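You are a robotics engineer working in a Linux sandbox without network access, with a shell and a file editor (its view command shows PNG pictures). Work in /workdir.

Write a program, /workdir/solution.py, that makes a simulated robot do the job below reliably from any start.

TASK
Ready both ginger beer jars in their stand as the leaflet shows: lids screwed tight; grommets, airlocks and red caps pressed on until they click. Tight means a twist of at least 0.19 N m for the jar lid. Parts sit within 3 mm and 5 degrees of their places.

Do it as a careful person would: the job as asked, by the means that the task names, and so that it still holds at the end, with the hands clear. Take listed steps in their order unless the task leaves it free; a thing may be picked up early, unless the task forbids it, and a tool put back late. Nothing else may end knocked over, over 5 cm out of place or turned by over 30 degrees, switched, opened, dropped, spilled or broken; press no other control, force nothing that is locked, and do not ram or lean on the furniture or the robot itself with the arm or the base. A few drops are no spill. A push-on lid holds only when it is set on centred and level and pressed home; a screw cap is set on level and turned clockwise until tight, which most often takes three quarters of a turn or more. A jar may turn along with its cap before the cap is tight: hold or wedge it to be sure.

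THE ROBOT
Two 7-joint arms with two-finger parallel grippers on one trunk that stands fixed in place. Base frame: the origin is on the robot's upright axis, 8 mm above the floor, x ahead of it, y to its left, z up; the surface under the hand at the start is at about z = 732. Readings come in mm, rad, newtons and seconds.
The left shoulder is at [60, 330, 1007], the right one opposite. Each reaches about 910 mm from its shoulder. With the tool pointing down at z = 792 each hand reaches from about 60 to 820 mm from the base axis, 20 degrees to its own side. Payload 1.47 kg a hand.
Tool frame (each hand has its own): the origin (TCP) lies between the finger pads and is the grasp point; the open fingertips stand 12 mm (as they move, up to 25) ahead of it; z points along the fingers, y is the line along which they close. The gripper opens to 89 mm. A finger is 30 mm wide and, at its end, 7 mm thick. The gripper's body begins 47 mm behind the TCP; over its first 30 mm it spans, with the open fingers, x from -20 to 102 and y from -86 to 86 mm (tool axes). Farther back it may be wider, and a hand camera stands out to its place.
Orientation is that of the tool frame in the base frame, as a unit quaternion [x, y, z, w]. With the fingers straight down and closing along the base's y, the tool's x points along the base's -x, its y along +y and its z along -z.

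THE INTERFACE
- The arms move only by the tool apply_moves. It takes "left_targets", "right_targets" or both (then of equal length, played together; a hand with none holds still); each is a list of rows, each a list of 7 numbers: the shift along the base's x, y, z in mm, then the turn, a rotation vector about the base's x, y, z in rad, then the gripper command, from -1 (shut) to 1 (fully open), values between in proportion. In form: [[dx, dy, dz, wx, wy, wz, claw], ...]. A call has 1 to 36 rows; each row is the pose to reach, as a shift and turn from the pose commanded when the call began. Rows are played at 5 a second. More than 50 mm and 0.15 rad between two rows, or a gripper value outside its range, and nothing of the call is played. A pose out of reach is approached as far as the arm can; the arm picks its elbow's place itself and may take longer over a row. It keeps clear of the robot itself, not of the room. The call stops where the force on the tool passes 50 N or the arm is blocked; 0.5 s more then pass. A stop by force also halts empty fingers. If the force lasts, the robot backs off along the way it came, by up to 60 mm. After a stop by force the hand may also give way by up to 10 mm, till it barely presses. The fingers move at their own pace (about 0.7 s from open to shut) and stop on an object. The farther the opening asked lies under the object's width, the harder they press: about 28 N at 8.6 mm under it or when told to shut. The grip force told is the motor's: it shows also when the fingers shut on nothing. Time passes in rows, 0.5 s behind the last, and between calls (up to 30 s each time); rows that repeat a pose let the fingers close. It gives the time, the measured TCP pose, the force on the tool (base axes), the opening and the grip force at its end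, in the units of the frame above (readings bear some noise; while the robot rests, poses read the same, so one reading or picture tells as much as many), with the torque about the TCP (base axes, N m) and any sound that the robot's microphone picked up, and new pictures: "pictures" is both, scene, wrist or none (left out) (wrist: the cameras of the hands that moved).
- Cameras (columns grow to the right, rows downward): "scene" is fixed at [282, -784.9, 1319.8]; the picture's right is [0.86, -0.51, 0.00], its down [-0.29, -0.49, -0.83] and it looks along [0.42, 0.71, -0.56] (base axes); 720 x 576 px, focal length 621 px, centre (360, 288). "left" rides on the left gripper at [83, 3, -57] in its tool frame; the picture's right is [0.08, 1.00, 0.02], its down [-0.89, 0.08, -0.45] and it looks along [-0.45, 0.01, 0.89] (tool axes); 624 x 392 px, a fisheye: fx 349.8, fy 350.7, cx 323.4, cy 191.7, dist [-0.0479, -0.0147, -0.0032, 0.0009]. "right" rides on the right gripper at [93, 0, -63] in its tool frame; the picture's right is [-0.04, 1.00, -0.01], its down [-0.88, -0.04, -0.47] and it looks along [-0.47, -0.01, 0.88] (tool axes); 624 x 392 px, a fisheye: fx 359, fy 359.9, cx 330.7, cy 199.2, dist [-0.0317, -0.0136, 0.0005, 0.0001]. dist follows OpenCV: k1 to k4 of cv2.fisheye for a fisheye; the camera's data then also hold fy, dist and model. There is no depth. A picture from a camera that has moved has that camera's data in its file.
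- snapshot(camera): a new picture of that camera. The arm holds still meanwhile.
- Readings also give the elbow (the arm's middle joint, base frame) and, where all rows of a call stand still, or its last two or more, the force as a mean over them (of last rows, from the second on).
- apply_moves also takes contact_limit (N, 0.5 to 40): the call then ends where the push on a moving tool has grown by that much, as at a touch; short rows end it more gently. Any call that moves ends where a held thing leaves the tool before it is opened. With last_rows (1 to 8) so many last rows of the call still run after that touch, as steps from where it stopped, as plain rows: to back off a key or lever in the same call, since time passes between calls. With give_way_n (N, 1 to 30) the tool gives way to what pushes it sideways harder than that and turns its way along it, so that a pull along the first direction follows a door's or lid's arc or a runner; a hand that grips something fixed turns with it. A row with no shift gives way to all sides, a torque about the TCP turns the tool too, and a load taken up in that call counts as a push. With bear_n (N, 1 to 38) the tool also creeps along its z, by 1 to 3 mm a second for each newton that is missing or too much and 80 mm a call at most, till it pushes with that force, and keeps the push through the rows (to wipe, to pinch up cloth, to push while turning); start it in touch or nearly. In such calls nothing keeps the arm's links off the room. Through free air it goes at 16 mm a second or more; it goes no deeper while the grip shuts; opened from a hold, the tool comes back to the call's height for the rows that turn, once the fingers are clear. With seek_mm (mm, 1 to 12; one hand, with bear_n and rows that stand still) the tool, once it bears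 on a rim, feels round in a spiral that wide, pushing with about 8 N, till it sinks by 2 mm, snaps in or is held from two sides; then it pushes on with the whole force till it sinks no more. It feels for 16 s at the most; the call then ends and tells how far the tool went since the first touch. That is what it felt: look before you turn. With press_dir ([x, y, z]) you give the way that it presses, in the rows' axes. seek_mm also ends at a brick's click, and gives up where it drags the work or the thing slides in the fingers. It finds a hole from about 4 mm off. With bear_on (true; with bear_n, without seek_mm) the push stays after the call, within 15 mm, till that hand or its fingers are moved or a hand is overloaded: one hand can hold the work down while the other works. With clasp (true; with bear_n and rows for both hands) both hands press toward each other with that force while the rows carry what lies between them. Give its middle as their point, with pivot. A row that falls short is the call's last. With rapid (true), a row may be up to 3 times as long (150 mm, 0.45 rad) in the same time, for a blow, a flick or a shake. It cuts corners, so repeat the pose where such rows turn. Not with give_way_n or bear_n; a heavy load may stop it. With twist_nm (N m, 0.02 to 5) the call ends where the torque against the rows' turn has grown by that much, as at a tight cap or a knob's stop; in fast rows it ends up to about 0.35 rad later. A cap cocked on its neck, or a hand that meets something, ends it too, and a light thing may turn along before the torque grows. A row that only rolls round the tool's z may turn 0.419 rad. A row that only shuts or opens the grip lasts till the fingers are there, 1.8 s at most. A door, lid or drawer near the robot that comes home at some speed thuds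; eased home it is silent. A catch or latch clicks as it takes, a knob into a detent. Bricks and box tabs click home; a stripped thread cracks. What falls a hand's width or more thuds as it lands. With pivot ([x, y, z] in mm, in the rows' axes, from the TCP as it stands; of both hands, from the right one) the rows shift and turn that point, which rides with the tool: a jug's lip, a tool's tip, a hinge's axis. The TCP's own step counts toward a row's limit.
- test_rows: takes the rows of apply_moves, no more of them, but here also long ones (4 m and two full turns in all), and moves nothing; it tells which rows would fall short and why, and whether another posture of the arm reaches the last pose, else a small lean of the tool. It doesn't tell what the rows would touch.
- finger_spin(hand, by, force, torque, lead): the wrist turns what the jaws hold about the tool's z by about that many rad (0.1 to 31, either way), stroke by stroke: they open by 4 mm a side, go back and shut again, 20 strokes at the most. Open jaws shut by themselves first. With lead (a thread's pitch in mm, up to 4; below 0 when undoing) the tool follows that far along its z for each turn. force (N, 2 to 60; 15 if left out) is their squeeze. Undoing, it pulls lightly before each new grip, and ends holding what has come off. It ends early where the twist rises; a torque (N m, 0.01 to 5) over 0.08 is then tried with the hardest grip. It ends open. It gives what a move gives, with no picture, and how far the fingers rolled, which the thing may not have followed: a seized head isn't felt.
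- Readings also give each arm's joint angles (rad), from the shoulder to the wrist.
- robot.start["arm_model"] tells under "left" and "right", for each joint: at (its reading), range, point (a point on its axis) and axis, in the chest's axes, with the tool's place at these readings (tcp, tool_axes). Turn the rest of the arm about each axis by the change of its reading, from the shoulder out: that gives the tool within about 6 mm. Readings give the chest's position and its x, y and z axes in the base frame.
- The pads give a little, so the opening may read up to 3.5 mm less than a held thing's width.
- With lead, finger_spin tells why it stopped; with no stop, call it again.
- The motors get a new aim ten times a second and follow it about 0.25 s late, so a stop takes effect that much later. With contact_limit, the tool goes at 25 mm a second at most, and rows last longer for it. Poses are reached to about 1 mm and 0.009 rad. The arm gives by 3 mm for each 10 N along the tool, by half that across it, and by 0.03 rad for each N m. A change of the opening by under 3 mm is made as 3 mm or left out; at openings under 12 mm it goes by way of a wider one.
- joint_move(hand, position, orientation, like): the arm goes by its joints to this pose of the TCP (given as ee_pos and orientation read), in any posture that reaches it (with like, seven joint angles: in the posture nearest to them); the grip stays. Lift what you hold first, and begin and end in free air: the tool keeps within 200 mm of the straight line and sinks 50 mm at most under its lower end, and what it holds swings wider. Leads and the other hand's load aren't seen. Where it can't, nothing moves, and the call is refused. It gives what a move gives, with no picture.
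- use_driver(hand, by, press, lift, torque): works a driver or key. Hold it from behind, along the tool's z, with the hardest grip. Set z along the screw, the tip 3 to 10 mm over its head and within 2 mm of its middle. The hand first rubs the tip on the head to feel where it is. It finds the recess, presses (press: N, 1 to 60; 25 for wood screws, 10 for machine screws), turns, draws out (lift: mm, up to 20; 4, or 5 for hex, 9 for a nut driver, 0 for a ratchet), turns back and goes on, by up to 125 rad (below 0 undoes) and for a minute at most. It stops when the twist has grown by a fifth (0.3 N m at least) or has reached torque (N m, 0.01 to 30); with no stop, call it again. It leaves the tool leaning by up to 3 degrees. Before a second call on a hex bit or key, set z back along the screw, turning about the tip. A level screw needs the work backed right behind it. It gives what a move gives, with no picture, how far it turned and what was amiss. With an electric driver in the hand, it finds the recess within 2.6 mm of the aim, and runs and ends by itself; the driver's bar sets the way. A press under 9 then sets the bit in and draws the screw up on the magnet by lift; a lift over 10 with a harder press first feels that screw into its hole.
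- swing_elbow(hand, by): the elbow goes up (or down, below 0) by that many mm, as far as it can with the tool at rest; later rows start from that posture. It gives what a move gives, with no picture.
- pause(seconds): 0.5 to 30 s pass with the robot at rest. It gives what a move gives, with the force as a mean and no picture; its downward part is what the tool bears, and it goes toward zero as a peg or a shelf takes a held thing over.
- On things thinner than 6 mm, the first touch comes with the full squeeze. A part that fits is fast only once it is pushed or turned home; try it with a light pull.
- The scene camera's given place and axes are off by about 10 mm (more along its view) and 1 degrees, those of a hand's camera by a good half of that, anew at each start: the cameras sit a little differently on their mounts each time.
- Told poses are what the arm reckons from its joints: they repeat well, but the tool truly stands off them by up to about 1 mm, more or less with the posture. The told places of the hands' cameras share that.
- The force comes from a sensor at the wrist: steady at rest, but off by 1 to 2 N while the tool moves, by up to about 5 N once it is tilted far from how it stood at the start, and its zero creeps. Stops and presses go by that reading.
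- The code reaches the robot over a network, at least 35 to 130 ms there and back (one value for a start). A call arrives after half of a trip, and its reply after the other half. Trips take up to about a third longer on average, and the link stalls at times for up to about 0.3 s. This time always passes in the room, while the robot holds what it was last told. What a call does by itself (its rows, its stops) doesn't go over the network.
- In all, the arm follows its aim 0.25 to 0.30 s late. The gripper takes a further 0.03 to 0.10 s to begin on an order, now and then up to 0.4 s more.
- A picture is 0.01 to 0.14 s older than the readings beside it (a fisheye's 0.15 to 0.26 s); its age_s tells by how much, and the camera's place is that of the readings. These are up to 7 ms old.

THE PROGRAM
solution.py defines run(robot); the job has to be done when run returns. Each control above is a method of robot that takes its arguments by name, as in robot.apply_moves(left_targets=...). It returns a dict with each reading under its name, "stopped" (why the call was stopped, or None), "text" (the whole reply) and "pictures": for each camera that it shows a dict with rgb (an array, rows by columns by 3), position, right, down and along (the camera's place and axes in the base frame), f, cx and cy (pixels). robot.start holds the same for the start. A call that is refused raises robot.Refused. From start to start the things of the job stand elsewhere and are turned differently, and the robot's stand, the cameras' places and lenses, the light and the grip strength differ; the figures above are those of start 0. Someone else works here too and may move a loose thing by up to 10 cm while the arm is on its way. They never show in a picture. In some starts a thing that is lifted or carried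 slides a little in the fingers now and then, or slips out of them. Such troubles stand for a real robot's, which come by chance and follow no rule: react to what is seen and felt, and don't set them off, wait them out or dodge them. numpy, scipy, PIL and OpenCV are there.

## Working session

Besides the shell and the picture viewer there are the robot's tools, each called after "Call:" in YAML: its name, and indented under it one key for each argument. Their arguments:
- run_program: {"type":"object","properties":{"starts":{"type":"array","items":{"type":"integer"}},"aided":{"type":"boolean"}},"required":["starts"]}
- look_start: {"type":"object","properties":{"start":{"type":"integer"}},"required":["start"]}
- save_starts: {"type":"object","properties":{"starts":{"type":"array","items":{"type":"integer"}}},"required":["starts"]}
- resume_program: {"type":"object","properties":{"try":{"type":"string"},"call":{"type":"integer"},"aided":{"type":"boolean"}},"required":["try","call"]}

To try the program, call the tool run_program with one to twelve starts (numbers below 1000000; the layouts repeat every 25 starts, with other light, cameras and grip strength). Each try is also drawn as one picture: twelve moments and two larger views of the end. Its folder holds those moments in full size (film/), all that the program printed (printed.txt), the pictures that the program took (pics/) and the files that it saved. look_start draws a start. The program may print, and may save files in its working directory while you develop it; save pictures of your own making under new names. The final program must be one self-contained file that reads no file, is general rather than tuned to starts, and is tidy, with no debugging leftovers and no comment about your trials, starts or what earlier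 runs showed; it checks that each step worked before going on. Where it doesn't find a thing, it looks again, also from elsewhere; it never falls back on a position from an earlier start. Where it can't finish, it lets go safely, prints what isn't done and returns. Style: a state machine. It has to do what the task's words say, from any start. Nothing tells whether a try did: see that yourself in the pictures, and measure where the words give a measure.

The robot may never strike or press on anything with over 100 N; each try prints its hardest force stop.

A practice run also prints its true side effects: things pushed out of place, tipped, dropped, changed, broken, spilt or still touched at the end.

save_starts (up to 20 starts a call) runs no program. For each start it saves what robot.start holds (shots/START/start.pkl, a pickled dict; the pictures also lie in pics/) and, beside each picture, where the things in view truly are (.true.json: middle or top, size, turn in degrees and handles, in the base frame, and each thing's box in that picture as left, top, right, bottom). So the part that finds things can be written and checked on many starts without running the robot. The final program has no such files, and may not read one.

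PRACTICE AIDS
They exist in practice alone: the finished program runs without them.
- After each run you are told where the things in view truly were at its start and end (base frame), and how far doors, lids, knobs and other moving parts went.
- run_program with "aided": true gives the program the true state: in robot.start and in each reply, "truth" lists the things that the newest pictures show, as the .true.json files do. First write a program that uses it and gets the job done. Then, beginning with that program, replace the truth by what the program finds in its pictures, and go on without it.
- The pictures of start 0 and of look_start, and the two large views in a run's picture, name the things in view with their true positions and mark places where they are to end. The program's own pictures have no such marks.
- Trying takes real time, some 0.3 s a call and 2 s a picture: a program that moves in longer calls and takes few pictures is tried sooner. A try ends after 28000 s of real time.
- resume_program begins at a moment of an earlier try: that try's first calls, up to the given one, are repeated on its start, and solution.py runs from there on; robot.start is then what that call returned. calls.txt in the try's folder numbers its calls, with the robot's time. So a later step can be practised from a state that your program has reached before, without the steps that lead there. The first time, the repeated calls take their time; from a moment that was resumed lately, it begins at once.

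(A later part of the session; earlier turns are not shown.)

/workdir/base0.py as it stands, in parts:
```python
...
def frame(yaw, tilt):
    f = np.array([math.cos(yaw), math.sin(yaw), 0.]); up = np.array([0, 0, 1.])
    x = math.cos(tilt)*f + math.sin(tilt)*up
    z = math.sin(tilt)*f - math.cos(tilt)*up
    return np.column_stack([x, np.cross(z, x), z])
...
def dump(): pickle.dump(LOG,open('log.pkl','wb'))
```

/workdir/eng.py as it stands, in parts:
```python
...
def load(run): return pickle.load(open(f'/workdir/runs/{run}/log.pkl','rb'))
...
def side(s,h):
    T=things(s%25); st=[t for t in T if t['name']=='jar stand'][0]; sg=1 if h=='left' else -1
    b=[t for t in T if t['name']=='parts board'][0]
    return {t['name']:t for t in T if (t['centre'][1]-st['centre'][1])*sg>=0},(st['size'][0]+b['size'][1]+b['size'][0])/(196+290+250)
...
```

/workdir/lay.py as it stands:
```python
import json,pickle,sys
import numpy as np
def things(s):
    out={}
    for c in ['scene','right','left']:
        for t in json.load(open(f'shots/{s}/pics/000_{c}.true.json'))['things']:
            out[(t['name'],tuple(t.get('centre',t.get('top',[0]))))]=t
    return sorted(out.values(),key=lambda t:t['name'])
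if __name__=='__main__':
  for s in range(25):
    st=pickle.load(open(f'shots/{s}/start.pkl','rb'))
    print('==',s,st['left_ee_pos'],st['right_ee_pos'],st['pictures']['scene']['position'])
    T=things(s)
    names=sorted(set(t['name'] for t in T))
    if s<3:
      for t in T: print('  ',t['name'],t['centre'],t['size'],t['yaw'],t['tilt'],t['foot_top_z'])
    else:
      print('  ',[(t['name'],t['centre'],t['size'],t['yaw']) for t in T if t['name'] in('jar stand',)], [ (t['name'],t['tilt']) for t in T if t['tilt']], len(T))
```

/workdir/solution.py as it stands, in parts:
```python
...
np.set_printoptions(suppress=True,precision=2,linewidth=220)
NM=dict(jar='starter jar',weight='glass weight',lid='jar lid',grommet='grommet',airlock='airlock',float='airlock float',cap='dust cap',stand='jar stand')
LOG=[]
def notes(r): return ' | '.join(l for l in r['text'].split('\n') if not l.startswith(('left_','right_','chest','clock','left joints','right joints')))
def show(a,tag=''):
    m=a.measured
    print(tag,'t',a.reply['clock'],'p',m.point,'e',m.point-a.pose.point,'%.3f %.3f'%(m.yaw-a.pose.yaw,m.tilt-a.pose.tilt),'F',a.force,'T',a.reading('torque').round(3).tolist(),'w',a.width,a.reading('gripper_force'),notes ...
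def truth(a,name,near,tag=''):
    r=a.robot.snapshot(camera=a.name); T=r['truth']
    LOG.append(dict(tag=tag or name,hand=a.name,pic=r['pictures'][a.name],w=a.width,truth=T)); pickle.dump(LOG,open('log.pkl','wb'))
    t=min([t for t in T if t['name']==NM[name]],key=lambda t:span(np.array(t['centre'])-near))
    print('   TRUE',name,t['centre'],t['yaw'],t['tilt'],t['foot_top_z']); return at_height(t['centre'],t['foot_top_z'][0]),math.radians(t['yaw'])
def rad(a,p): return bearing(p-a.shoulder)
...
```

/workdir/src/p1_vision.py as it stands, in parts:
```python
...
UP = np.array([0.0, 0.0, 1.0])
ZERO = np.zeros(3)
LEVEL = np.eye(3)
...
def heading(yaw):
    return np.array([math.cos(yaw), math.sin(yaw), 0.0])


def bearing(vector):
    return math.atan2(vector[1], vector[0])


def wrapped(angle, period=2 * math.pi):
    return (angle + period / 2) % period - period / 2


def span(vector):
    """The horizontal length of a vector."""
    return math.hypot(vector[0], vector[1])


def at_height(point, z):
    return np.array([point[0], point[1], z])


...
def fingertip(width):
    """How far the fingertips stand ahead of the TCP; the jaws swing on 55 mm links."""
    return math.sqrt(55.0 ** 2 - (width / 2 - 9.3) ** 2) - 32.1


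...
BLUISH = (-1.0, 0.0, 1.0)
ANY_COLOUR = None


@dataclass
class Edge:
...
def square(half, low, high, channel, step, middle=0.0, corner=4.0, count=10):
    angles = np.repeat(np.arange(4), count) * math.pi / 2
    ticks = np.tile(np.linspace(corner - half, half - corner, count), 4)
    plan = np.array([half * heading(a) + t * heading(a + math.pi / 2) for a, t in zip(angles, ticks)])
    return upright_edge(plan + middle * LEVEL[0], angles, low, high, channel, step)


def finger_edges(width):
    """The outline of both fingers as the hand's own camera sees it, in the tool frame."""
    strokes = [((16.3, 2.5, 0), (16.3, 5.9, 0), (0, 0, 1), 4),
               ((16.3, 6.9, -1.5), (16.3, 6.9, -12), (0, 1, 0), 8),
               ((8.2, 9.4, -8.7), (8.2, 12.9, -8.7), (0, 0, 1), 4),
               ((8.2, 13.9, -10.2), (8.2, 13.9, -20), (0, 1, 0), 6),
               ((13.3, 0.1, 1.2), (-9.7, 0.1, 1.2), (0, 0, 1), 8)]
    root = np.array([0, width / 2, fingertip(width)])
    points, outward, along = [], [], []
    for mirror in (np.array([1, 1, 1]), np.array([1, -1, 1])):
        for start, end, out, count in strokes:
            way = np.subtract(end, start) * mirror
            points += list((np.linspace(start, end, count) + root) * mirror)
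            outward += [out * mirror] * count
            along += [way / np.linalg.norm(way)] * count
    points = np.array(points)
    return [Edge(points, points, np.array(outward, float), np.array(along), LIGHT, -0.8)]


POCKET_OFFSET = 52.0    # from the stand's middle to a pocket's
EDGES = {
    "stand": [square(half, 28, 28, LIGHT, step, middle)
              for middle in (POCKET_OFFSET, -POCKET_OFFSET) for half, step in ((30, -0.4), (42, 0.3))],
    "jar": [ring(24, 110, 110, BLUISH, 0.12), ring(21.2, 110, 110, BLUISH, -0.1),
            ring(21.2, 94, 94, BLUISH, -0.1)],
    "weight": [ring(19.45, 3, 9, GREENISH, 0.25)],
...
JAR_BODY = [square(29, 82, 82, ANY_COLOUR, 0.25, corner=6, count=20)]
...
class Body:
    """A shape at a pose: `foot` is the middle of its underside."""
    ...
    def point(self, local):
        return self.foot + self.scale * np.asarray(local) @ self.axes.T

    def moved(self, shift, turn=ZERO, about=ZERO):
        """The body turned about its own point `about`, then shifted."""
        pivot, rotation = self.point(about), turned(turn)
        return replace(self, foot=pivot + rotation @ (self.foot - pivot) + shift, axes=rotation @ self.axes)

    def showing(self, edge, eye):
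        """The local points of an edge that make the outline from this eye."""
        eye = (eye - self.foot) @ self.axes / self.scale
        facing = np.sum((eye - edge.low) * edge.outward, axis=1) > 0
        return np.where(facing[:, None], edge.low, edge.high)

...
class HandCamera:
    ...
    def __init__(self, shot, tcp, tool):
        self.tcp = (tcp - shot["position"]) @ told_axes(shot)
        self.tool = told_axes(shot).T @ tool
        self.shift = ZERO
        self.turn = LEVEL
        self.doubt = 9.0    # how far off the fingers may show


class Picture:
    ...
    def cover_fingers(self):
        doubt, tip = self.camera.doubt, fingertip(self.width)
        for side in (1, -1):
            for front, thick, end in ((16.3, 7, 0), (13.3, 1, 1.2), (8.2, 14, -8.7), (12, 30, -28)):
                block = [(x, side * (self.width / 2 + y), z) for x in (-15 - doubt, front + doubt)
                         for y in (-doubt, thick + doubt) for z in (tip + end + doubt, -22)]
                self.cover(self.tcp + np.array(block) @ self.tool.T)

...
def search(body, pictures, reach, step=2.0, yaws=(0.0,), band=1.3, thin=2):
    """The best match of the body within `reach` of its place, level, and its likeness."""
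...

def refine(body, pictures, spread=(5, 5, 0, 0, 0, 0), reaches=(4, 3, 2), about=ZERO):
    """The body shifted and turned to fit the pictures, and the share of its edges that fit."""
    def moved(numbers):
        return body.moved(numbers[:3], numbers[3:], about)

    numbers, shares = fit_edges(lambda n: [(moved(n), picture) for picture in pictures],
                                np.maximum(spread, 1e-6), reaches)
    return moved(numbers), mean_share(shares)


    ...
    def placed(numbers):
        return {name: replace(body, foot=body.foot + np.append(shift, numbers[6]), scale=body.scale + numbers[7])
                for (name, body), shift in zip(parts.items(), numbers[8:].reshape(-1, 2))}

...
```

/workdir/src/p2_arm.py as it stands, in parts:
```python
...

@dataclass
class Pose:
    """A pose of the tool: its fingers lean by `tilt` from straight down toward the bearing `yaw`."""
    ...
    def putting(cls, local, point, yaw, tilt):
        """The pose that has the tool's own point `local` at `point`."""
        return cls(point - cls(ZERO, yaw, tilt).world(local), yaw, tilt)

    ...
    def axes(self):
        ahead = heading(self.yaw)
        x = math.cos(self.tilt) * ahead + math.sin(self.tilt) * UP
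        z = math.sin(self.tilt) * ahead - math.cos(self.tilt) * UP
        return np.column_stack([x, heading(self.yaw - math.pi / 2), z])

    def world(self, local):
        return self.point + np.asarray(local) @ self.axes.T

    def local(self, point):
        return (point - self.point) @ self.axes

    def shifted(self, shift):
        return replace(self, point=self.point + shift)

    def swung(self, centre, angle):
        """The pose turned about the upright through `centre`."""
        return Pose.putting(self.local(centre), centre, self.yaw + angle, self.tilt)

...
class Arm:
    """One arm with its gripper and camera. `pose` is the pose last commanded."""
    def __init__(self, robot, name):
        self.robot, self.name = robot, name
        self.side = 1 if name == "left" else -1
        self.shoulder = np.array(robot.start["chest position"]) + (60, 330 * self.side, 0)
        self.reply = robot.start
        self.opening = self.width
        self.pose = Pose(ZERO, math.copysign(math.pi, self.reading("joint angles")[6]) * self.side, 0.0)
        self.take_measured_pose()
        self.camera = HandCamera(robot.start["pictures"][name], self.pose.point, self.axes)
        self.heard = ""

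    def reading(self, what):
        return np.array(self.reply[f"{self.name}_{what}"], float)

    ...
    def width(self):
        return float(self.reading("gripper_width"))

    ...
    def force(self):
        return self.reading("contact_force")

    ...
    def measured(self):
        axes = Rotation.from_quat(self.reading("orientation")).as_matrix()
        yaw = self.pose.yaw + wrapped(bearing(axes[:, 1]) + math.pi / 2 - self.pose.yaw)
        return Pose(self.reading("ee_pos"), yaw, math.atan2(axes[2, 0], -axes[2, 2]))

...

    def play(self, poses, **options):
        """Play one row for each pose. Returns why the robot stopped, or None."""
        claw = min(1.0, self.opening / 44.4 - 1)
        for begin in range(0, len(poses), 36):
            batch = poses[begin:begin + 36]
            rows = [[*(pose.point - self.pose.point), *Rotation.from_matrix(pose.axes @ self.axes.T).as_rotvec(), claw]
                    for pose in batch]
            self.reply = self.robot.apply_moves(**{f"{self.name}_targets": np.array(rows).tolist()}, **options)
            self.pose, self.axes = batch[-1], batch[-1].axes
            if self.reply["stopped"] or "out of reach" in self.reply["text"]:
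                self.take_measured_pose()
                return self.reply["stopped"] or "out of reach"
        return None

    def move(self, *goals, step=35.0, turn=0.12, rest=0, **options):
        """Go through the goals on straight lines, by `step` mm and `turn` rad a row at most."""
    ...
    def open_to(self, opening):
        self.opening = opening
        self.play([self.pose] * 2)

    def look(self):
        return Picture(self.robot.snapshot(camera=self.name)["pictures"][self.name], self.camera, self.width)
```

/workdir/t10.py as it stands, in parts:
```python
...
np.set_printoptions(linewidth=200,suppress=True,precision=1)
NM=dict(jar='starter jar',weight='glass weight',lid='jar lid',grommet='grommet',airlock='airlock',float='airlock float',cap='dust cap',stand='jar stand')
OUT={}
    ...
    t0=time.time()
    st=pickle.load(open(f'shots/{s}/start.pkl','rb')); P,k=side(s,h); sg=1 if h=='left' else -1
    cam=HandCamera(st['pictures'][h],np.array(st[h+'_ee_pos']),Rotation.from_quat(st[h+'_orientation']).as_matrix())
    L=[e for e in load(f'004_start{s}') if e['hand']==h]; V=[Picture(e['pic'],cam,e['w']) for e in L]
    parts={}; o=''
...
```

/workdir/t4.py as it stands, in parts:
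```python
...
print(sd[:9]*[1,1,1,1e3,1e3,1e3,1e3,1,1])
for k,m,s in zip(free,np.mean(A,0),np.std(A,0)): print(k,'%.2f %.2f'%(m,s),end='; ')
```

```bash
cd /workdir && cat > t15.py <<'E'
from t10 import *
from lay import things
for s,h in [(0,'left'),(3,'right')]:
    P,_=side(s,h); c=np.mean([P[NM[n]]['centre'] for n in ('lid','cap','float','weight')],0); print(c)
    L=[e for e in load(f'004_start{s}') if e['hand']==h]
    for i in (0,1,3,4,6,7,10,11):
        e=L[i]; R=Rotation.from_quat(e['q']).as_matrix(); print(i,e['p']-c,np.array(e['pic']['position'])-c,'%.2f %.2f'%(math.atan2(R[0,1],-R[1,1]),math.asin(R[2,0])),e['w'])
D=[]
for s in range(25):
  for h,sg in(('left',1),('right',-1)):
    P,_=side(s,h); st=np.array(P['jar stand']['centre'])
    D+= [(np.array(P[NM[n]]['centre'])-st)*[1,sg,1] for n in NM if n!='stand']
D=np.array(D); print(D.min(0),D.max(0))
S=[pickle.load(open(f'shots/{s}/start.pkl','rb')) for s in range(25)]
for h in('left','right'):
    A=np.array([s[h+'_ee_pos'] for s in S]); print(A.min(0),A.max(0))
print(min(np.linalg.norm(np.subtract(s['left_ee_pos'],s['right_ee_pos'])) for s in S))
E
python t15.py
```

```text
[700.   69.8 751.2]
0 [-149.4  130.2  309. ] [-107.1  126.2  398.8] 0.00 0.54 88.8
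1 [-33.3  13.2 248.4] [  8.8  -7.4 337.5] -0.39 0.50 88.8
3 [ -9.2   3.8 179.1] [ 51.7 -24.2 253. ] -0.39 0.25 30.0
4 [-20.9  50.2 179.6] [ -6.6   6.  268.6] -1.19 0.51 60.0
6 [-17.3 -57.8 179.1] [ 24.4 -78.3 267.9] -0.39 0.50 44.8
7 [ 19.9  34.8 179.1] [ 62.   14.  267.4] -0.39 0.50 74.8
10 [ 42.2 -44.4 136.1] [ 96.8 -78.3 213. ] -0.50 0.30 52.0
11 [-77.2 -57.4 136.2] [-19.  -82.8 213. ] -0.37 0.30 68.8
[ 612.5 -331.2  749.2]
0 [-62.2 131.3 311.2] [-15.7 136.8 408.8] -0.00 0.55 88.8
1 [-36.1  -0.6 250. ] [ 14.9   3.9 345.7] -0.00 0.50 88.8
3 [-10.2   0.2 180.8] [ 62.7   5.1 260.6] 0.00 0.25 30.0
4 [-38.   39.9 181.8] [  1.3   6.1 277.2] -0.80 0.50 59.9
6 [  5.2  60.6 181. ] [ 56.3  65.1 276.8] -0.00 0.50 44.8
7 [  5.  -40.1 180.4] [ 56.3 -34.6 275.8] -0.00 0.50 74.8
10 [ 10.2  33.8 135.4] [ 79.1  41.2 218.9] 0.04 0.30 52.1
11 [-55.2  65.1 135.4] [  9.3  91.1 218.6] 0.32 0.30 68.9
[-227.  131.   -3.] [203. 365.  47.]
[351.9  24.6 986.4] [ 606.   254.7 1102.1]
[ 351.9 -623.5  995. ] [ 485.   -91.6 1097.3]
318.64430012162467
```

```bash
cd /workdir && python - <<'E'
s=open('src/p1_vision.py').read()
s=s.replace("** 2) - 32.1","** 2) - 30.0").replace("root = np.array([0, width / 2, fingertip(width)])","root = np.array([0, width / 2, fingertip(width) - PAD_LIP])")
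s=s.replace("doubt, tip = self.camera.doubt, fingertip(self.width)","doubt, tip = self.camera.doubt, fingertip(self.width) - PAD_LIP")
s=s.replace("ANY_COLOUR = None\n","ANY_COLOUR = None\n\nPAD_LIP = 2.1           # how far a finger reaches beyond the corner that the camera sees\n")
s=s.replace('''    def showing(self, edge, eye):''','''    def into(self, origin, axes):
        """The body in the coordinates of another frame."""
        return replace(self, foot=(self.foot - origin) @ axes, axes=axes.T @ self.axes)

    def out_of(self, origin, axes):
        return replace(self, foot=origin + axes @ self.foot, axes=axes @ self.axes)

    def showing(self, edge, eye):''')
s=s.replace('''reaches=(4, 3, 2), about=ZERO):''','''reaches=(4, 3, 2), about=ZERO, axes=LEVEL):''').replace("return body.moved(numbers[:3], numbers[3:], about)","return body.moved(axes @ numbers[:3], axes @ numbers[3:], about)")
s=s.replace("        self.shift = ZERO\n","        self.place = (shot[\"position\"] - tcp) @ tool\n        self.shift = ZERO\n")
s=s.replace('''"stand": [square(half, 28, 28,''','''"stand": [square(half, 24, 24,''')
open('src/p1_vision.py','w').write(s)
s=open('src/p2_arm.py').read()
s=s.replace('''            self.pose, self.axes = batch[-1], batch[-1].axes
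''','''            self.pose, self.axes = batch[-1], batch[-1].axes
            self.heard += self.reply["text"].partition("heard:")[2].partition("\\n")[0]
''')
s=s.replace('''    def play(self''','''    def facing(self, point):
        return bearing(point - self.shoulder)

    def reaches(self, pose):
        along = pose.axes[:, 2]
        wrist = pose.point - HAND_LENGTH * along - self.shoulder
        aside = wrist - (wrist @ along) * along
        return np.linalg.norm(wrist - WRIST_OFFSET * aside / np.linalg.norm(aside)) < ARM_LENGTH

    def viewing(self, eye, turn=0.0, tilt=0.45):
        """The pose that has the camera at `eye`, or as near to it as the arm reaches."""
        pose = Pose.putting(self.camera.place, eye, self.facing(eye) + turn, tilt)
        poses = [pose.shifted(-back * heading(self.facing(eye))) for back in range(0, 400, 10)]
        return next(filter(self.reaches, poses), poses[-1])

    def play(self''')
s=s.replace('''@dataclass
class Pose:''','''ARM_LENGTH = 636.0      # from shoulder to wrist, short of the full stretch
HAND_LENGTH = 247.0
WRIST_OFFSET = 76.0


@dataclass
class Pose:''')
open('src/p2_arm.py','w').write(s)
E
cat > src/p3_job.py <<'E'


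# ---------------------------------------------------------------- the parts

class State(Enum):
    SURVEY = auto()
    CHOOSE = auto()
    FIND = auto()
    GRASP = auto()
    CARRY = auto()
    SET = auto()
    CHECK = auto()
    SCREW = auto()
    PRESS = auto()
    TICK_OFF = auto()
    GIVE_UP = auto()
    FINISH = auto()


@dataclass(frozen=True)
class Part:
    """A part's measures. `rim`, `set_at` and `home` are heights of its foot over the pocket's floor."""
    name: str
    radius: float
    height: float
    grip_width: float
    grip_from: float    # how near to its foot the fingers reach
    rim: float          # where it begins to enter its seat
    set_at: float       # where it is let go
    home: float
    fastening: State


JAR = Part("jar", 39, 110, 48, 95, 24, 0, 0, State.TICK_OFF)
WEIGHT = Part("weight", 19.5, 22, 14, 14, 110, 89, 82, State.TICK_OFF)
LID = Part("lid", 28.5, 16, 56.5, 2, 110, 102.4, 97.2, State.SCREW)
GROMMET = Part("grommet", 12, 14.6, 24, 7, 113.2, 108.6, 108, State.PRESS)
AIRLOCK = Part("airlock", 16, 68, 32, 47, 122.3, 109.8, 108.3, State.PRESS)
FLOAT = Part("float", 10, 30, 20, 21, 176.3, 157, 142, State.TICK_OFF)
CAP = Part("cap", 19, 12.6, 38, 2, 176.3, 168.2, 167, State.PRESS)
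PARTS = (JAR, WEIGHT, LID, GROMMET, AIRLOCK, FLOAT, CAP)

POCKET_FLOOR = 3.5      # over the boards
BOARD_THICKNESS = 10.0
GRIP_MARGIN = 12.0      # by how much the jaws open beyond a part's width
TIGHT = 0.30            # N m
HARDEST_PUSH = 41.0     # N


def heel(width):
    """The fingers' lowest corner, in the tool frame."""
    return np.array([-15.0, 0.0, fingertip(width)])


def gripping(point, width, yaw, tilt):
    """The pose for taking an upright round part whose axis goes up from `point`."""
    lead = np.clip(3.0 / math.tan(tilt), 3.0 + width / 10, 13.0)
    return Pose.putting(heel(width), point - lead * heading(yaw), yaw, tilt)


def hand_points(width, opening):
    """Points on the hand, in the tool frame, as its jaws close from `opening` to `width`."""
    tip, inner, outer = fingertip(width), width / 2, opening / 2
    slabs = [(-15, 15, inner, outer + 7, tip), (-15, 15, inner, outer + 14, tip - 10),
             (-15, 15, inner, outer + 14, -5), (-15, 15, inner, outer + 32, -18),
             (-20, 20, 0, outer + 42, -45), (20, 105, 0, 45, -47), (-45, 115, 0, 62, -77)]
    return np.array([(x, side * y, z) for back, front, near, far, z in slabs for side in (1, -1)
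                     for x in np.linspace(back, front, 6) for y in np.linspace(near, far, 4)])


def clearance(points, obstacles):
    """The least distance from the points to upright cylinders, given as rows of x, y, top, radius."""
    offset = points[:, None] - obstacles[None, :, :3]
    return np.maximum(np.hypot(offset[..., 0], offset[..., 1]) - obstacles[:, 3], offset[..., 2]).min()


# ---------------------------------------------------------------- one side of the bench

class Station:
    """One arm with what it knows of its board, of the stand and of its own jar."""

    def __init__(self, robot, name):
        self.arm = Arm(robot, name)
        self.level, self.scale = 750.0, 0.97
        self.stand = None
        self.loose = {}     # part: where it was last seen
        self.placed = []
        self.seat = None    # the middle of the jar's foot in the pocket

    def body(self, name, foot):
        return Body(EDGES[name], foot, LEVEL, self.scale)

    def over_seat(self, height):
        return self.seat + self.scale * height * UP

    def note_stand(self, stand):
        self.stand = stand
        pockets = stand.point([(POCKET_OFFSET, 0, 0), (-POCKET_OFFSET, 0, 0)])
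        self.seat = max(pockets, key=lambda pocket: pocket[1] * self.arm.side)

    def obstacles(self, but=None):
        rows = [(*(body.foot + self.scale * part.height * UP), self.scale * part.radius)
                for part, body in self.loose.items() if part is not but]
        rows += [(*self.over_seat(part.home + part.height), self.scale * part.radius) for part in self.placed]
        return rows + [(*self.over_seat(JAR.rim), 58.0)]

    def park(self):
        arm = self.arm
        rest = Pose(arm.shoulder + (330, 0, 15), 0.0, 0.2)
        raised = replace(arm.pose, point=at_height(arm.pose.point, max(arm.pose.point[2], self.level + 235)))
        arm.move(raised, rest)

    def view(self, point, height, opening=88.0, **how):
        self.arm.opening = opening
        self.arm.move(self.arm.viewing(at_height(point, self.level + height), **how), rest=2)
        return self.arm.look()

    def search_stand(self, pictures, centre, reach):
        guess = self.body("stand", at_height(centre, self.level + POCKET_FLOOR))
        stand, score = search(guess, pictures, reach, 4, np.arange(0, math.pi, 0.08), 3, 4)
        return self.sight_stand(stand, pictures) if score > 0.55 else False

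    def sight_stand(self, guess, pictures):
        stand, score = search(guess, pictures, 6, 1.5, np.arange(-0.06, 0.07, 0.02), 2)
        if score > 0.55:
            self.note_stand(refine(stand, pictures, (3, 3, 0, 0, 0, 0.05))[0])
        return score > 0.55

    def survey(self):
        arm = self.arm
        centre = np.array([680.0, -30.0, 0.0])
        if not self.search_stand([self.view(centre + (-50, 120 * arm.side, 0), 400)], centre, 220):
            return False
        centre = at_height(self.stand.foot, self.level) + (0, 250 * arm.side, 0)
        pictures = [self.view(centre - (0, 30 * arm.side, 0), 400)]
        matches = {part: search(self.body(part.name, centre), pictures, 240, 2.5, band=2.5)
                   for part in (LID, CAP, FLOAT, WEIGHT, GROMMET)}
        found = {part: body for part, (body, score) in matches.items() if score > 0.65}
        if len(found) < 3:
            return False
        centre = np.mean([body.foot for body in found.values()], axis=0)
        ahead, aside = heading(arm.facing(centre)), heading(arm.facing(centre) - arm.side * math.pi / 2)
        close = [self.view(centre + 55 * ahead - 30 * aside, 270, 30, tilt=0.25),
                 self.view(centre, 280, 60, turn=-0.7 * arm.side),
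                 self.view(centre + 70 * ahead + 50 * aside, 260, 45),
                 self.view(centre - 20 * ahead + 70 * aside, 245, 75, tilt=0.3)]
        found, share = calibrate(arm.camera, pictures + close, found)
        if share < 0.6:
            return False
        sample_part = next(iter(found.values()))
        self.level, self.scale, self.loose = sample_part.foot[2], sample_part.scale, found
        for part in set(PARTS) - set(found):
            self.locate(part, pictures + close, centre, 220)
        return self.search_stand(pictures + close[-1:], self.stand.foot, 24)

    def locate(self, part, pictures, centre, reach):
        """Search the pictures for a part that stands near `centre`, and note its place."""
        body = self.body(part.name, at_height(centre, self.level))
        if reach > 10:
            body, _ = search(body, pictures, reach, 2.0, band=1.6)
        body, score = search(body, pictures, 6, 1.0)
        if score < (0.45 if part is JAR else 0.65):
            return False
        body, _ = refine(body, pictures)
        if part is JAR:
            body, _ = search(replace(body, edges=JAR_BODY), pictures, 0, yaws=np.radians(np.arange(0, 90, 1.5)),
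                             band=0.6, thin=1)
            body, _ = refine(replace(body, edges=EDGES["jar"] + JAR_BODY), pictures, (1, 1, 0, 0, 0, 0.05), (3, 2, 2))
        self.loose[part] = body
        return True

    def sight_seat(self, picture):
        """Find the pocket, or the topmost wide part in it, near its last place."""
        if not self.placed:
            return self.sight_stand(self.stand, [picture])
        mark = LID if LID in self.placed else JAR
        guess = self.body(mark.name, self.over_seat(mark.home))
        if mark is not self.placed[-1]:
            guess.edges = guess.edges[:1]
        body, score = search(guess, [picture], 8, 1.0)
        if score > 0.45:
            self.seat = at_height(refine(body, [picture])[0].foot, self.seat[2])
        return score > 0.45


# ---------------------------------------------------------------- the job

class Job:
    """The state machine: each state's method does its step and returns the next state."""

    def __init__(self, robot):
        self.stations = [Station(robot, "left"), Station(robot, "right")]
        self.station = self.stations[-1]
        self.part = self.held = self.grip = None
        self.failed = []
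        self.visits = {}

    @property
    def arm(self):
        return self.station.arm

    def run(self):
        state = State.SURVEY
        while state:
            self.visits[state] = self.visits.get(state, 0) + 1
            state = getattr(self, state.name.lower())() if self.visits[state] <= 3 else State.GIVE_UP

    def obstacles(self):
        return np.array([row for station in self.stations
                         for row in station.obstacles(self.part if station is self.station else None)])

    def raised(self, pose, level):
        return replace(pose, point=at_height(pose.point, max(pose.point[2], level)))

    def travel(self, goal):
        level = max(self.obstacles()[:, 2].max(), self.station.level + JAR.height) + 45
        self.arm.move(self.raised(self.arm.pose, level), self.raised(goal, level), rest=2)

    def survey(self):
        for station in self.stations:
            station.park()
        for station in self.stations:
            if not station.survey():
                self.failed.append(station)
            station.park()
        return State.CHOOSE

    def choose(self):
        busy = [station for station in self.stations if station not in self.failed and CAP not in station.placed]
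        if not busy:
            return State.FINISH
        station = min(busy, key=lambda other: (len(other.placed), other is not self.station))
        if station is not self.station:
            self.station.park()
        self.station, self.part, self.visits = station, PARTS[len(station.placed)], {}
        return State.FIND

    def carry_level(self):
        station = self.station
        tops = [body.foot[2] + part.height for part, body in station.loose.items() if part is not self.part]
        return max(tops + [station.over_seat(self.part.rim)[2]]) + 15

    def seat_yaw(self, yaw, part_yaw):
        facing = self.arm.facing(self.station.seat)
        if self.part is not JAR:
            return facing
        return facing + wrapped(yaw + self.station.stand.yaw - part_yaw - facing, math.pi / 2)

    def plan_grip(self):
        arm, station, part = self.arm, self.station, self.part
        body, width = station.loose[part], station.scale * part.grip_width
        hand, obstacles = hand_points(width, width + GRIP_MARGIN), self.obstacles()
        lift = (self.carry_level() - body.foot[2]) * UP

        def cost(grip):
            yaw = self.seat_yaw(grip.yaw, body.yaw)
            over = Pose.putting(grip.local(body.foot), station.over_seat(part.rim + 25), yaw, grip.tilt)
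            short = sum(not arm.reaches(pose) for pose in (grip, grip.shifted(lift), over))
            turns = abs(grip.yaw - arm.facing(body.foot)), abs(yaw - arm.facing(station.seat))
            return 5 * short + grip.tilt + 0.25 * max(turns) + 0.12 * max(0, 5 - clearance(grip.world(hand), obstacles))

        return min((gripping(body.point(part.grip_from * UP), width, arm.facing(body.foot) + turn, tilt)
                    for turn in np.arange(-1.2, 1.21, 0.1) for tilt in np.arange(0.2, 0.81, 0.04)), key=cost)

    def find(self):
        arm, station, part = self.arm, self.station, self.part
        place = station.loose[part].foot
        arm.opening = 88.0
        self.travel(arm.viewing(place + (part.height + 130) * UP))
        self.overhead = arm.look()
        if not station.locate(part, [self.overhead], place, 130):
            return State.FIND
        return State.GRASP

    def grasp(self):
        arm, station, part = self.arm, self.station, self.part
        width, seen = station.scale * part.grip_width, station.loose[part]
        grip = self.plan_grip()
        hover = grip.shifted((part.height - part.grip_from + 22) * UP)
        arm.opening = min(88.0, width + 30)
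        self.travel(hover)
        arm.opening = width + GRIP_MARGIN
        if arm.move(hover, step=20, rest=2, contact_limit=5):
            return State.FIND
        picture = arm.look()
        if not station.locate(part, [picture], seen.foot, 6):
            return State.FIND
        if part is JAR:
            station.locate(part, [picture, self.overhead], seen.foot, 6)
        body = station.loose[part]
        self.grip = grip.shifted(body.foot - seen.foot)
        if arm.move(hover.shifted(body.foot - seen.foot), self.grip, step=4, rest=1, contact_limit=4):
            return State.FIND
        arm.open_to(width - 4 if part is GROMMET else 0)
        if abs(arm.width - width) > 5:
            arm.open_to(width + GRIP_MARGIN)
            return State.FIND
        picture = arm.look()
        self.held = body.into(picture.tcp, picture.tool)
        self.held.foot[1] = 0
        arm.move(self.grip.shifted((self.carry_level() - body.foot[2]) * UP), step=20)
        return State.CARRY

    def holding_at(self, foot):
        axis = self.held.axes[:, 2]
        tilt = math.atan2(axis[0], -axis[2])
        yaw = self.seat_yaw(0.0, self.held.out_of(ZERO, Pose(ZERO, 0.0, tilt).axes).yaw)
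        return Pose.putting(self.held.foot, foot, yaw, tilt)

    def carry(self):
        arm, station = self.arm, self.station
        over = self.holding_at(at_height(station.seat, self.carry_level()))
        arm.move(self.raised(arm.pose, over.point[2]), over.shifted(-50 * heading(over.yaw)), step=25, rest=2)
        picture = arm.look()
        if not station.sight_seat(picture):
            return State.CARRY
        return State.SET

    def set(self):
        arm, station, part = self.arm, self.station, self.part
        dropped_in = part in (WEIGHT, FLOAT)
        goal = self.holding_at(station.over_seat(part.set_at))
        arm.heard = ""
        arm.move(self.raised(goal, arm.pose.point[2]), self.holding_at(station.over_seat(part.rim + 4)), step=15, rest=2)
        arm.look()
        arm.move(goal if dropped_in else goal.shifted(-6 * UP), step=1.5, contact_limit=6 if part is JAR else 3)
        if arm.measured.point[2] > goal.point[2] + 2.5 and not dropped_in:
            arm.play([arm.pose] * 10, bear_n=8, seek_mm=4, press_dir=[0, 0, -1])
        if arm.measured.point[2] > goal.point[2] + (6 if dropped_in else 3):
            return State.CARRY
        arm.move(replace(arm.pose, point=at_height(arm.pose.point, arm.measured.point[2])))
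        arm.open_to(station.scale * part.grip_width + (4 if part is WEIGHT else 10))
        arm.move(arm.pose.shifted((part.height - part.grip_from + 15) * UP), step=8)
        return State.CHECK

    def check(self):
        arm, station, part = self.arm, self.station, self.part
        arm.opening = 88.0
        arm.move(arm.pose.shifted(15 * UP - 30 * heading(arm.pose.yaw)), step=15, rest=2)
        picture = arm.look()
        height = part.set_at if part is LID else part.home
        body, score = search(station.body(part.name, station.over_seat(height)), [picture], 8, 1.0)
        body, _ = refine(body, [picture])
        station.loose[part] = body
        return part.fastening

    def twist(self, centre):
        arm = self.arm
        return (arm.reading("torque") + np.cross(arm.measured.point - centre, arm.force) / 1000)[2]

    def screw(self):
        arm, station = self.arm, self.station
        centre = at_height(station.loose[LID].foot, station.over_seat(LID.home + 3)[2])
        width, facing, half = station.scale * LID.grip_width, arm.facing(centre), 0.5
        grips = [gripping(centre, width, facing + half, tilt) for tilt in np.arange(0.12, 0.81, 0.04)]
        grip = next(filter(arm.reaches, grips), grips[-1])
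        push = -3 * UP - heading(facing)
        arm.opening = width + GRIP_MARGIN
        arm.move(grip.shifted(30 * UP))
        twist = 0.0
        for _ in range(18):
            arm.move(grip, step=8, turn=0.14)
            free = self.twist(centre)
            arm.open_to(0)
            angle = 0.0
            while angle < 2 * half and twist < TIGHT:
                angle += 0.25 if twist < 0.09 else 0.05
                arm.move(grip.swung(centre, -angle).shifted(push), turn=0.09)
                twist = self.twist(centre) - free
            arm.move(grip.swung(centre, -angle))
            arm.open_to(width + GRIP_MARGIN)
            if twist >= TIGHT:
                return State.TICK_OFF
        return State.GIVE_UP

    def press(self):
        arm, station, part = self.arm, self.station, self.part
        if "snap" in arm.heard:
            return State.TICK_OFF
        top = at_height(station.loose[part].foot, station.over_seat(part.set_at + part.height)[2])
        arm.opening = station.scale * (20 if part is GROMMET else 31) - 7
        poses = [Pose.putting(heel(arm.opening), top, arm.facing(top), tilt) for tilt in np.arange(0.16, 0.81, 0.04)]
        touch = next(filter(arm.reaches, poses), poses[-1])
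        arm.move(self.raised(touch, arm.pose.point[2]), touch.shifted(6 * UP), step=15, rest=3)
        free = arm.force
        arm.move(touch.shifted(-6 * UP), step=1.5, contact_limit=3)
        start, lean = arm.measured.point, -0.3 * heading(touch.yaw)
        for _ in range(20):
            force = arm.force - free
            if "snap" in arm.heard or force[2] > HARDEST_PUSH or start[2] - arm.measured.point[2] > 6:
                break
            drift = at_height(start - arm.measured.point + 0.4 * force, 0)
            arm.move(arm.pose.shifted(2.5 * (lean - UP) + 0.7 * drift))
        arm.move(replace(touch, point=start), touch.shifted(15 * UP), step=6)
        return State.TICK_OFF if "snap" in arm.heard else State.GIVE_UP

    def tick_off(self):
        self.station.placed.append(self.part)
        del self.station.loose[self.part]
        return State.CHOOSE

    def give_up(self):
        self.failed.append(self.station)
        return State.CHOOSE

    def finish(self):
        self.station.park()
        for station in self.stations:
            missing = ", ".join(part.name for part in PARTS if part not in station.placed)
            print(f"{station.arm.name} jar: " + (f"not done: {missing}" if missing else "ready"))


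def run(robot):
    Job(robot).run()
E
cat > src/dev.py <<'E'


# ================= development only =================
import sys, pickle, time, traceback
np.set_printoptions(suppress=True, precision=1, linewidth=240)
NM = dict(jar='starter jar', weight='glass weight', lid='jar lid', grommet='grommet', airlock='airlock', float='airlock float', cap='dust cap', stand='jar stand')
LOG = []; DEV = dict(n=0, job=None, state='', truth=None, clock=0); OUT = []
def log(*a): print(*a, file=OUT[0])
def notes(r): return ' | '.join(l[:150] for l in r['text'].split('\n') if not l.startswith(('left_', 'right_', 'chest', 'clock', 'left joints', 'right joints')))
class Spy:
    def __init__(s, r): s.r = r; s.start = r.start; s.Refused = r.Refused
    def __getattr__(s, name):
        def f(**k):
            r = getattr(s.r, name)(**k); DEV['n'] += 1
            if name == 'snapshot':
                DEV['truth'] = r.get('truth'); DEV['shot'] = r['pictures'][k['camera']]
            else:
                h = k.get('hand') or ('left' if 'left_targets' in k else 'right'); g = lambda w: np.array(r[h + '_' + w]); DEV['clock'] = r['clock']
                log('   c%d' % DEV['n'], h[0], len(k.get(h + '_targets', [])), g('ee_pos'), 'F', g('contact_force'), 'T', g('torque').tolist(), 'w', g('gripper_width'), g('gripper_force'), 'j', g('joint angles')[[1, 2, 4, 5]], 'el', g('elbow')[1:].round(), notes(r))
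            return r
        return f
def true_near(name, p):
    T = [t for t in DEV['truth'] or [] if t['name'] == NM[name]]
    if not T: return None
    return min(T, key=lambda t: span(np.array(t['centre']) - p))
def tstr(t): return 'none' if t is None else '%s y%d t%d %s' % (t['centre'], t['yaw'], t['tilt'], t['foot_top_z'])
def which(b): return next((n for n, e in EDGES.items() if e[0] is b.edges[0]), '?')
def wrap(owner, name, after):
    f = owner[name] if isinstance(owner, dict) else getattr(owner, name)
    def g(*a, **k):
        r = f(*a, **k); after(r, *a, **k); return r
    owner.__setitem__(name, g) if isinstance(owner, dict) else setattr(owner, name, g)
def on_look(p, arm):
    j = DEV['job']; st = [s for s in j.stations if s.arm is arm][0]; part = j.part.name if j.part else ''
    shot = dict(DEV['shot']); shot['rgb'] = None
    LOG.append(dict(n=DEV['n'], tag=part + ' ' + DEV['state'], part=part, state=DEV['state'], hand=arm.name, pic=shot, w=arm.width, truth=DEV['truth'], cam=dict(vars(arm.camera)), level=st.level, scale=st.scale, seat=st.seat,
                    held=None if j.held is None else (j.held.foot.copy(), j.held.axes.copy()), loose={q.name: (b.foot, b.axes) for q, b in st.loose.items()}, stand=st.stand and (st.stand.foot, st.stand.axes)))
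    log('  pic %d c%d' % (len(LOG) - 1, DEV['n']), tstr(true_near(part, p.tcp)) if part else '')
def on_fit(tag):
    def f(r, *a, **k):
        if DEV.get('quiet'): return
        b, sc = r; n = which(b); t = true_near(n, b.foot) if n in NM else None
        log('    ', tag, n, '%.2f' % sc, b.foot, 'yaw %.1f lean %.1f' % (math.degrees(b.yaw), math.degrees(b.lean)), *(('err', (b.foot - t['centre'])[:2], '%.1f' % math.degrees(wrapped(b.yaw - math.radians(t['yaw']), math.pi / 2)) if n in ('jar', 'stand') else '') if t else ()))
    return f
wrap(Arm, 'look', on_look); wrap(globals(), 'search', on_fit('search')); wrap(globals(), 'refine', on_fit('refine'))
_cal = calibrate
def calibrate(*a):
    DEV['quiet'] = 1; r = _cal(*a); DEV['quiet'] = 0; b = next(iter(r[0].values()))
    log('CAL share %.2f z %.1f s %.3f' % (r[1], b.foot[2], b.scale), a[0].shift, tstr(true_near('lid', b.foot))); return r
def traced(name):
    f = getattr(Job, name)
    def g(self):
        DEV['job'], DEV['state'] = self, name
        log('STATE', self.arm.name, self.part.name if self.part else '', name, 'c%d t%.0f' % (DEV['n'], DEV['clock'])); return f(self)
    setattr(Job, name, g)
for _s in State: traced(_s.name.lower())
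_run = run
def run(robot):
    OUT.append(open('out.txt', 'w', buffering=1))
    try: _run(Spy(robot))
    except Exception: log(traceback.format_exc()); raise
    finally: pickle.dump(LOG, open('log.pkl', 'wb'))
E
cat > build.sh <<'E'
#!/bin/bash
cd /workdir; cat src/p1_vision.py src/p2_arm.py src/p3_job.py > final.py
if [ "$1" = final ]; then cp final.py solution.py; else cat final.py src/dev.py $1 > solution.py; fi
python -c "import solution" && wc -l final.py
E
chmod +x build.sh; ./build.sh
```

```text
968 final.py
```

Call:
run_program:
  starts: [0,3]
  aided: true

```text
start 0: the program ran to its end; ended at 873 s after 513 calls; force stops 0; side effects: none; picture: runs/012_start0/film.png
truly, at the start (base frame, mm): jar stand middle [655.0, -149.0, 750.0], turned -128.0 degrees; starter jar middle [805.0, 20.0, 794.0], turned -14.0 degrees; glass weight middle [739.0, 27.0, 752.0], turned 129.0 degrees; airlock float middle [723.0, 80.0, 756.0], turned 165.0 degrees; starter jar middle [684.0, -360.0, 794.0], turned 63.0 degrees; glass weight middle [614.0, -321.0, 752.0], turned -72.0 degrees; airlock float middle [604.0, -400.0, 756.0], turned -65.0 degrees; jar lid middle [619.0, 14.0, 749.0], turned -66.0 degrees; grommet middle [635.0, 119.0, 749.0], turned 131.0 degrees; airlock middle [805.0, 156.0, 774.0], turned -41.0 degrees; dust cap middle [719.0, 158.0, 748.0], turned -160.0 degrees; jar lid middle [514.0, -280.0, 749.0], turned 158.0 degrees; grommet middle [483.0, -384.0, 749.0], turned 2.0 degrees; airlock middle [652.0, -440.0, 774.0], turned 130.0 degrees; dust cap middle [570.0, -459.0, 748.0], turned -70.0 degrees; parts board middle [590.0, -387.0, 743.0], turned -102.0 degrees
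truly, at the end (base frame, mm): jar stand middle [655.0, -149.0, 750.0], turned -128.0 degrees; starter jar middle [686.0, -110.0, 798.0], turned -38.0 degrees; glass weight middle [685.0, -109.0, 835.0], turned 116.0 degrees; airlock float middle [687.0, -111.0, 896.0], turned 157.0 degrees; starter jar middle [624.0, -188.0, 798.0], turned 52.0 degrees; glass weight middle [625.0, -187.0, 835.0], turned -79.0 degrees; airlock float middle [623.0, -189.0, 869.0], turned -45.0 degrees; jar lid middle [686.0, -110.0, 847.0], turned 176.0 degrees; grommet middle [686.0, -110.0, 856.0], turned 139.0 degrees; airlock middle [686.0, -110.0, 882.0], turned -60.0 degrees; dust cap middle [686.0, -110.0, 912.0], turned -178.0 degrees; jar lid middle [624.0, -188.0, 847.0], turned 50.0 degrees; grommet middle [866.0, -211.0, 747.0], turned -12.0 degrees; airlock middle [860.0, -237.0, 747.0], turned 168.0 degrees; dust cap middle [625.0, -193.0, 880.0], turned -37.0 degrees; parts board middle [590.0, -387.0, 743.0], turned -102.0 degrees
left jar: ready
right jar: not done: cap

start 3: the program ran to its end; ended at 854 s after 569 calls; force stops 0; side effects: none; picture: runs/012_start3/film.png
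truly, at the start (base frame, mm): jar stand middle [750.0, -123.0, 748.0], turned -110.0 degrees; starter jar middle [798.0, 64.0, 792.0], turned 97.0 degrees; glass weight middle [689.0, 33.0, 750.0], turned -145.0 degrees; airlock float middle [725.0, 141.0, 754.0], turned 65.0 degrees; starter jar middle [704.0, -315.0, 792.0], turned 35.0 degrees; glass weight middle [619.0, -298.0, 750.0], turned 130.0 degrees; airlock float middle [640.0, -350.0, 754.0], turned 63.0 degrees; jar lid middle [635.0, 56.0, 747.0], turned -106.0 degrees; grommet middle [642.0, 118.0, 747.0], turned -161.0 degrees; airlock middle [791.0, 148.0, 772.0], turned -154.0 degrees; dust cap middle [743.0, 212.0, 746.0], turned 158.0 degrees; jar lid middle [554.0, -268.0, 747.0], turned -167.0 degrees; grommet middle [525.0, -368.0, 747.0], turned -149.0 degrees; airlock middle [702.0, -378.0, 772.0], turned -57.0 degrees; dust cap middle [637.0, -409.0, 746.0], turned -61.0 degrees; parts board middle [715.0, 117.0, 741.0], turned -94.0 degrees
truly, at the end (base frame, mm): jar stand middle [750.0, -123.0, 748.0], turned -110.0 degrees; starter jar middle [767.0, -76.0, 796.0], turned 68.0 degrees; starter jar middle [733.0, -170.0, 796.0], turned 69.0 degrees; glass weight middle [732.0, -169.0, 833.0], turned 135.0 degrees; jar lid middle [767.0, -76.0, 844.0], turned 25.0 degrees; airlock middle [767.0, -76.0, 880.0], turned -169.0 degrees; dust cap middle [767.0, -76.0, 909.0], turned 142.0 degrees; jar lid middle [733.0, -170.0, 844.0], turned -32.0 degrees; grommet middle [733.0, -170.0, 854.0], turned -132.0 degrees; airlock middle [733.0, -170.0, 880.0], turned -39.0 degrees; dust cap middle [733.0, -170.0, 909.0], turned -40.0 degrees; parts board middle [628.0, -356.0, 741.0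], turned -100.0 degrees
left jar: ready
right jar: ready
```

```bash
cd /workdir; for r in runs/012*; do grep -E "^(STATE|CAL|Trace)" $r/out.txt | sed 's/STATE //' | tr '\n' ';' | cut -c1-3500; echo; done
```

```text
right  survey c0 t0;CAL share 0.87 z 741.7 s 0.959 [0.6 2.  3.3] [619.0, 14.0, 749.0] y-66 t0 [742.0, 757.0];CAL share 0.83 z 741.5 s 0.960 [-4.5 -1.7 -6.7] [514.0, -280.0, 749.0] y158 t0 [742.0, 757.0];right  choose c28 t58;right jar find c28 t58;right jar grasp c30 t61;right jar carry c37 t71;right jar set c39 t74;right jar check c45 t86;right jar tick_off c47 t87;right jar choose c47 t87;left jar find c48 t90;left jar grasp c50 t95;left jar carry c57 t105;left jar set c59 t108;left jar check c65 t119;left jar tick_off c67 t121;left jar choose c67 t121;left weight find c67 t121;left weight grasp c69 t123;left weight carry c76 t136;left weight set c78 t139;left weight check c84 t148;left weight tick_off c86 t150;left weight choose c86 t150;right weight find c87 t154;right weight grasp c89 t157;right weight find c92 t164;right weight grasp c94 t166;right weight carry c101 t180;right weight set c103 t182;right weight check c109 t192;right weight tick_off c111 t194;right weight choose c111 t194;right lid find c111 t194;right lid grasp c113 t196;right lid carry c120 t210;right lid set c122 t213;right lid check c128 t221;right lid screw c130 t223;right lid tick_off c203 t327;right lid choose c203 t327;left lid find c204 t330;left lid grasp c206 t333;left lid carry c213 t347;left lid set c215 t349;left lid check c221 t358;left lid screw c223 t359;left lid tick_off c294 t466;left lid choose c294 t466;left grommet find c294 t466;left grommet grasp c296 t469;left grommet carry c303 t482;left grommet set c305 t485;left grommet check c311 t493;left grommet press c313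 t494;left grommet tick_off c326 t510;left grommet choose c326 t510;right grommet find c327 t514;right grommet grasp c329 t516;right grommet carry c336 t530;right grommet set c338 t534;right grommet check c345 t560;right grommet press c347 t561;right grommet tick_off c356 t572;right grommet choose c356 t572;right airlock find c356 t572;right airlock grasp c358 t575;right airlock carry c365 t588;right airlock set c367 t591;right airlock check c374 t618;right airlock press c376 t620;right airlock tick_off c376 t620;right airlock choose c376 t620;left airlock find c377 t622;left airlock grasp c379 t627;left airlock carry c386 t641;left airlock set c388 t645;left airlock check c394 t654;left airlock press c396 t656;left airlock tick_off c409 t671;left airlock choose c409 t671;left float find c409 t671;left float grasp c411 t675;left float carry c418 t690;left float set c420 t693;left float check c426 t703;left float tick_off c428 t704;left float choose c428 t704;right float find c429 t709;right float grasp c431 t712;right float carry c438 t728;right float set c440 t731;right float check c446 t741;right float tick_off c448 t742;right float choose c448 t742;right cap find c448 t742;right cap grasp c450 t745;right cap find c454 t758;right cap grasp c456 t760;right cap carry c463 t777;right cap set c465 t781;right cap check c471 t790;right cap press c473 t791;right cap give_up c479 t801;right cap choose c479 t801;left cap find c480 t804;left cap grasp c482 t807;left cap carry c489 t824;left cap set c491 t827;left cap check c498 t853;left cap press c500 t855;left cap tick_off c512 t868;left cap choose c512 t868;left cap finish c512 t868;

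right  survey c0 t0;CAL share 0.88 z 739.8 s 0.952 [1.8 4.9 6.2] [635.0, 56.0, 747.0] y-106 t0 [740.0, 755.0];CAL share 0.84 z 740.4 s 0.955 [-8.6 -1.3  1.6] [554.0, -268.0, 747.0] y-167 t0 [740.0, 755.0];right  choose c28 t57;right jar find c28 t57;right jar grasp c30 t60;right jar carry c37 t70;right jar set c39 t73;right jar check c45 t84;right jar tick_off c47 t86;right jar choose c47 t86;left jar find c48 t90;left jar grasp c50 t94;left jar carry c57 t103;left jar set c59 t106;left jar check c65 t117;left jar tick_off c67 t118;left jar choose c67 t118;left weight find c67 t118;left weight grasp c69 t121;left weight carry c76 t134;left weight set c78 t136;left weight check c84 t145;left weight tick_off c86 t147;left weight choose c86 t147;right weight find c87 t151;right weight grasp c89 t154;right weight carry c96 t167;right weight set c98 t169;right weight check c104 t179;right weight tick_off c106 t181;right weight choose c106 t181;right lid find c106 t181;right lid grasp c108 t183;right lid carry c115 t197;right lid set c117 t200;right lid check c123 t208;right lid screw c125 t210;right lid tick_off c213 t330;right lid choose c213 t330;left lid find c214 t334;left lid grasp c216 t338;left lid carry c223 t352;left lid set c225 t354;left lid check c231 t362;left lid screw c233 t364;left lid tick_off c328 t488;left lid choose c328 t488;left grommet find c328 t488;left grommet grasp c330 t491;left grommet carry c337 t504;left grommet set c339 t507;left grommet check c345 t515;left grommet press c347 t517;left grommet tick_off c364 t535;left grommet choose c364 t535;right grommet find c365 t540;right grommet grasp c367 t542;right grommet carry c374 t557;right grommet set c376 t560;right grommet check c382 t568;right grommet press c384 t570;right grommet tick_off c398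 t586;right grommet choose c398 t586;right airlock find c398 t586;right airlock grasp c400 t588;right airlock carry c407 t601;right airlock set c409 t604;right airlock check c415 t613;right airlock press c417 t614;right airlock tick_off c427 t627;right airlock choose c427 t627;left airlock find c428 t631;left airlock grasp c430 t635;left airlock carry c437 t649;left airlock set c439 t652;left airlock check c445 t661;left airlock press c447 t663;left airlock tick_off c465 t682;left airlock choose c465 t682;left float find c465 t682;left float grasp c467 t685;left float carry c474 t701;left float set c476 t704;left float check c482 t713;left float tick_off c484 t714;left float choose c484 t714;right float find c485 t719;right float grasp c487 t722;right float carry c494 t738;right float set c496 t741;right float check c502 t750;right float tick_off c504 t752;right float choose c504 t752;right cap find c504 t752;right cap grasp c506 t755;right cap carry c513 t771;right cap set c515 t775;right cap check c521 t783;right cap press c523 t785;right cap tick_off c535 t798;right cap choose c535 t798;left cap find c536 t802;left cap grasp c538 t805;left cap carry c545 t822;left cap set c547 t825;left cap check c554 t835;left cap press c556 t836;left cap tick_off c568 t850;left cap choose c568 t850;left cap finish c568 t850;
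```

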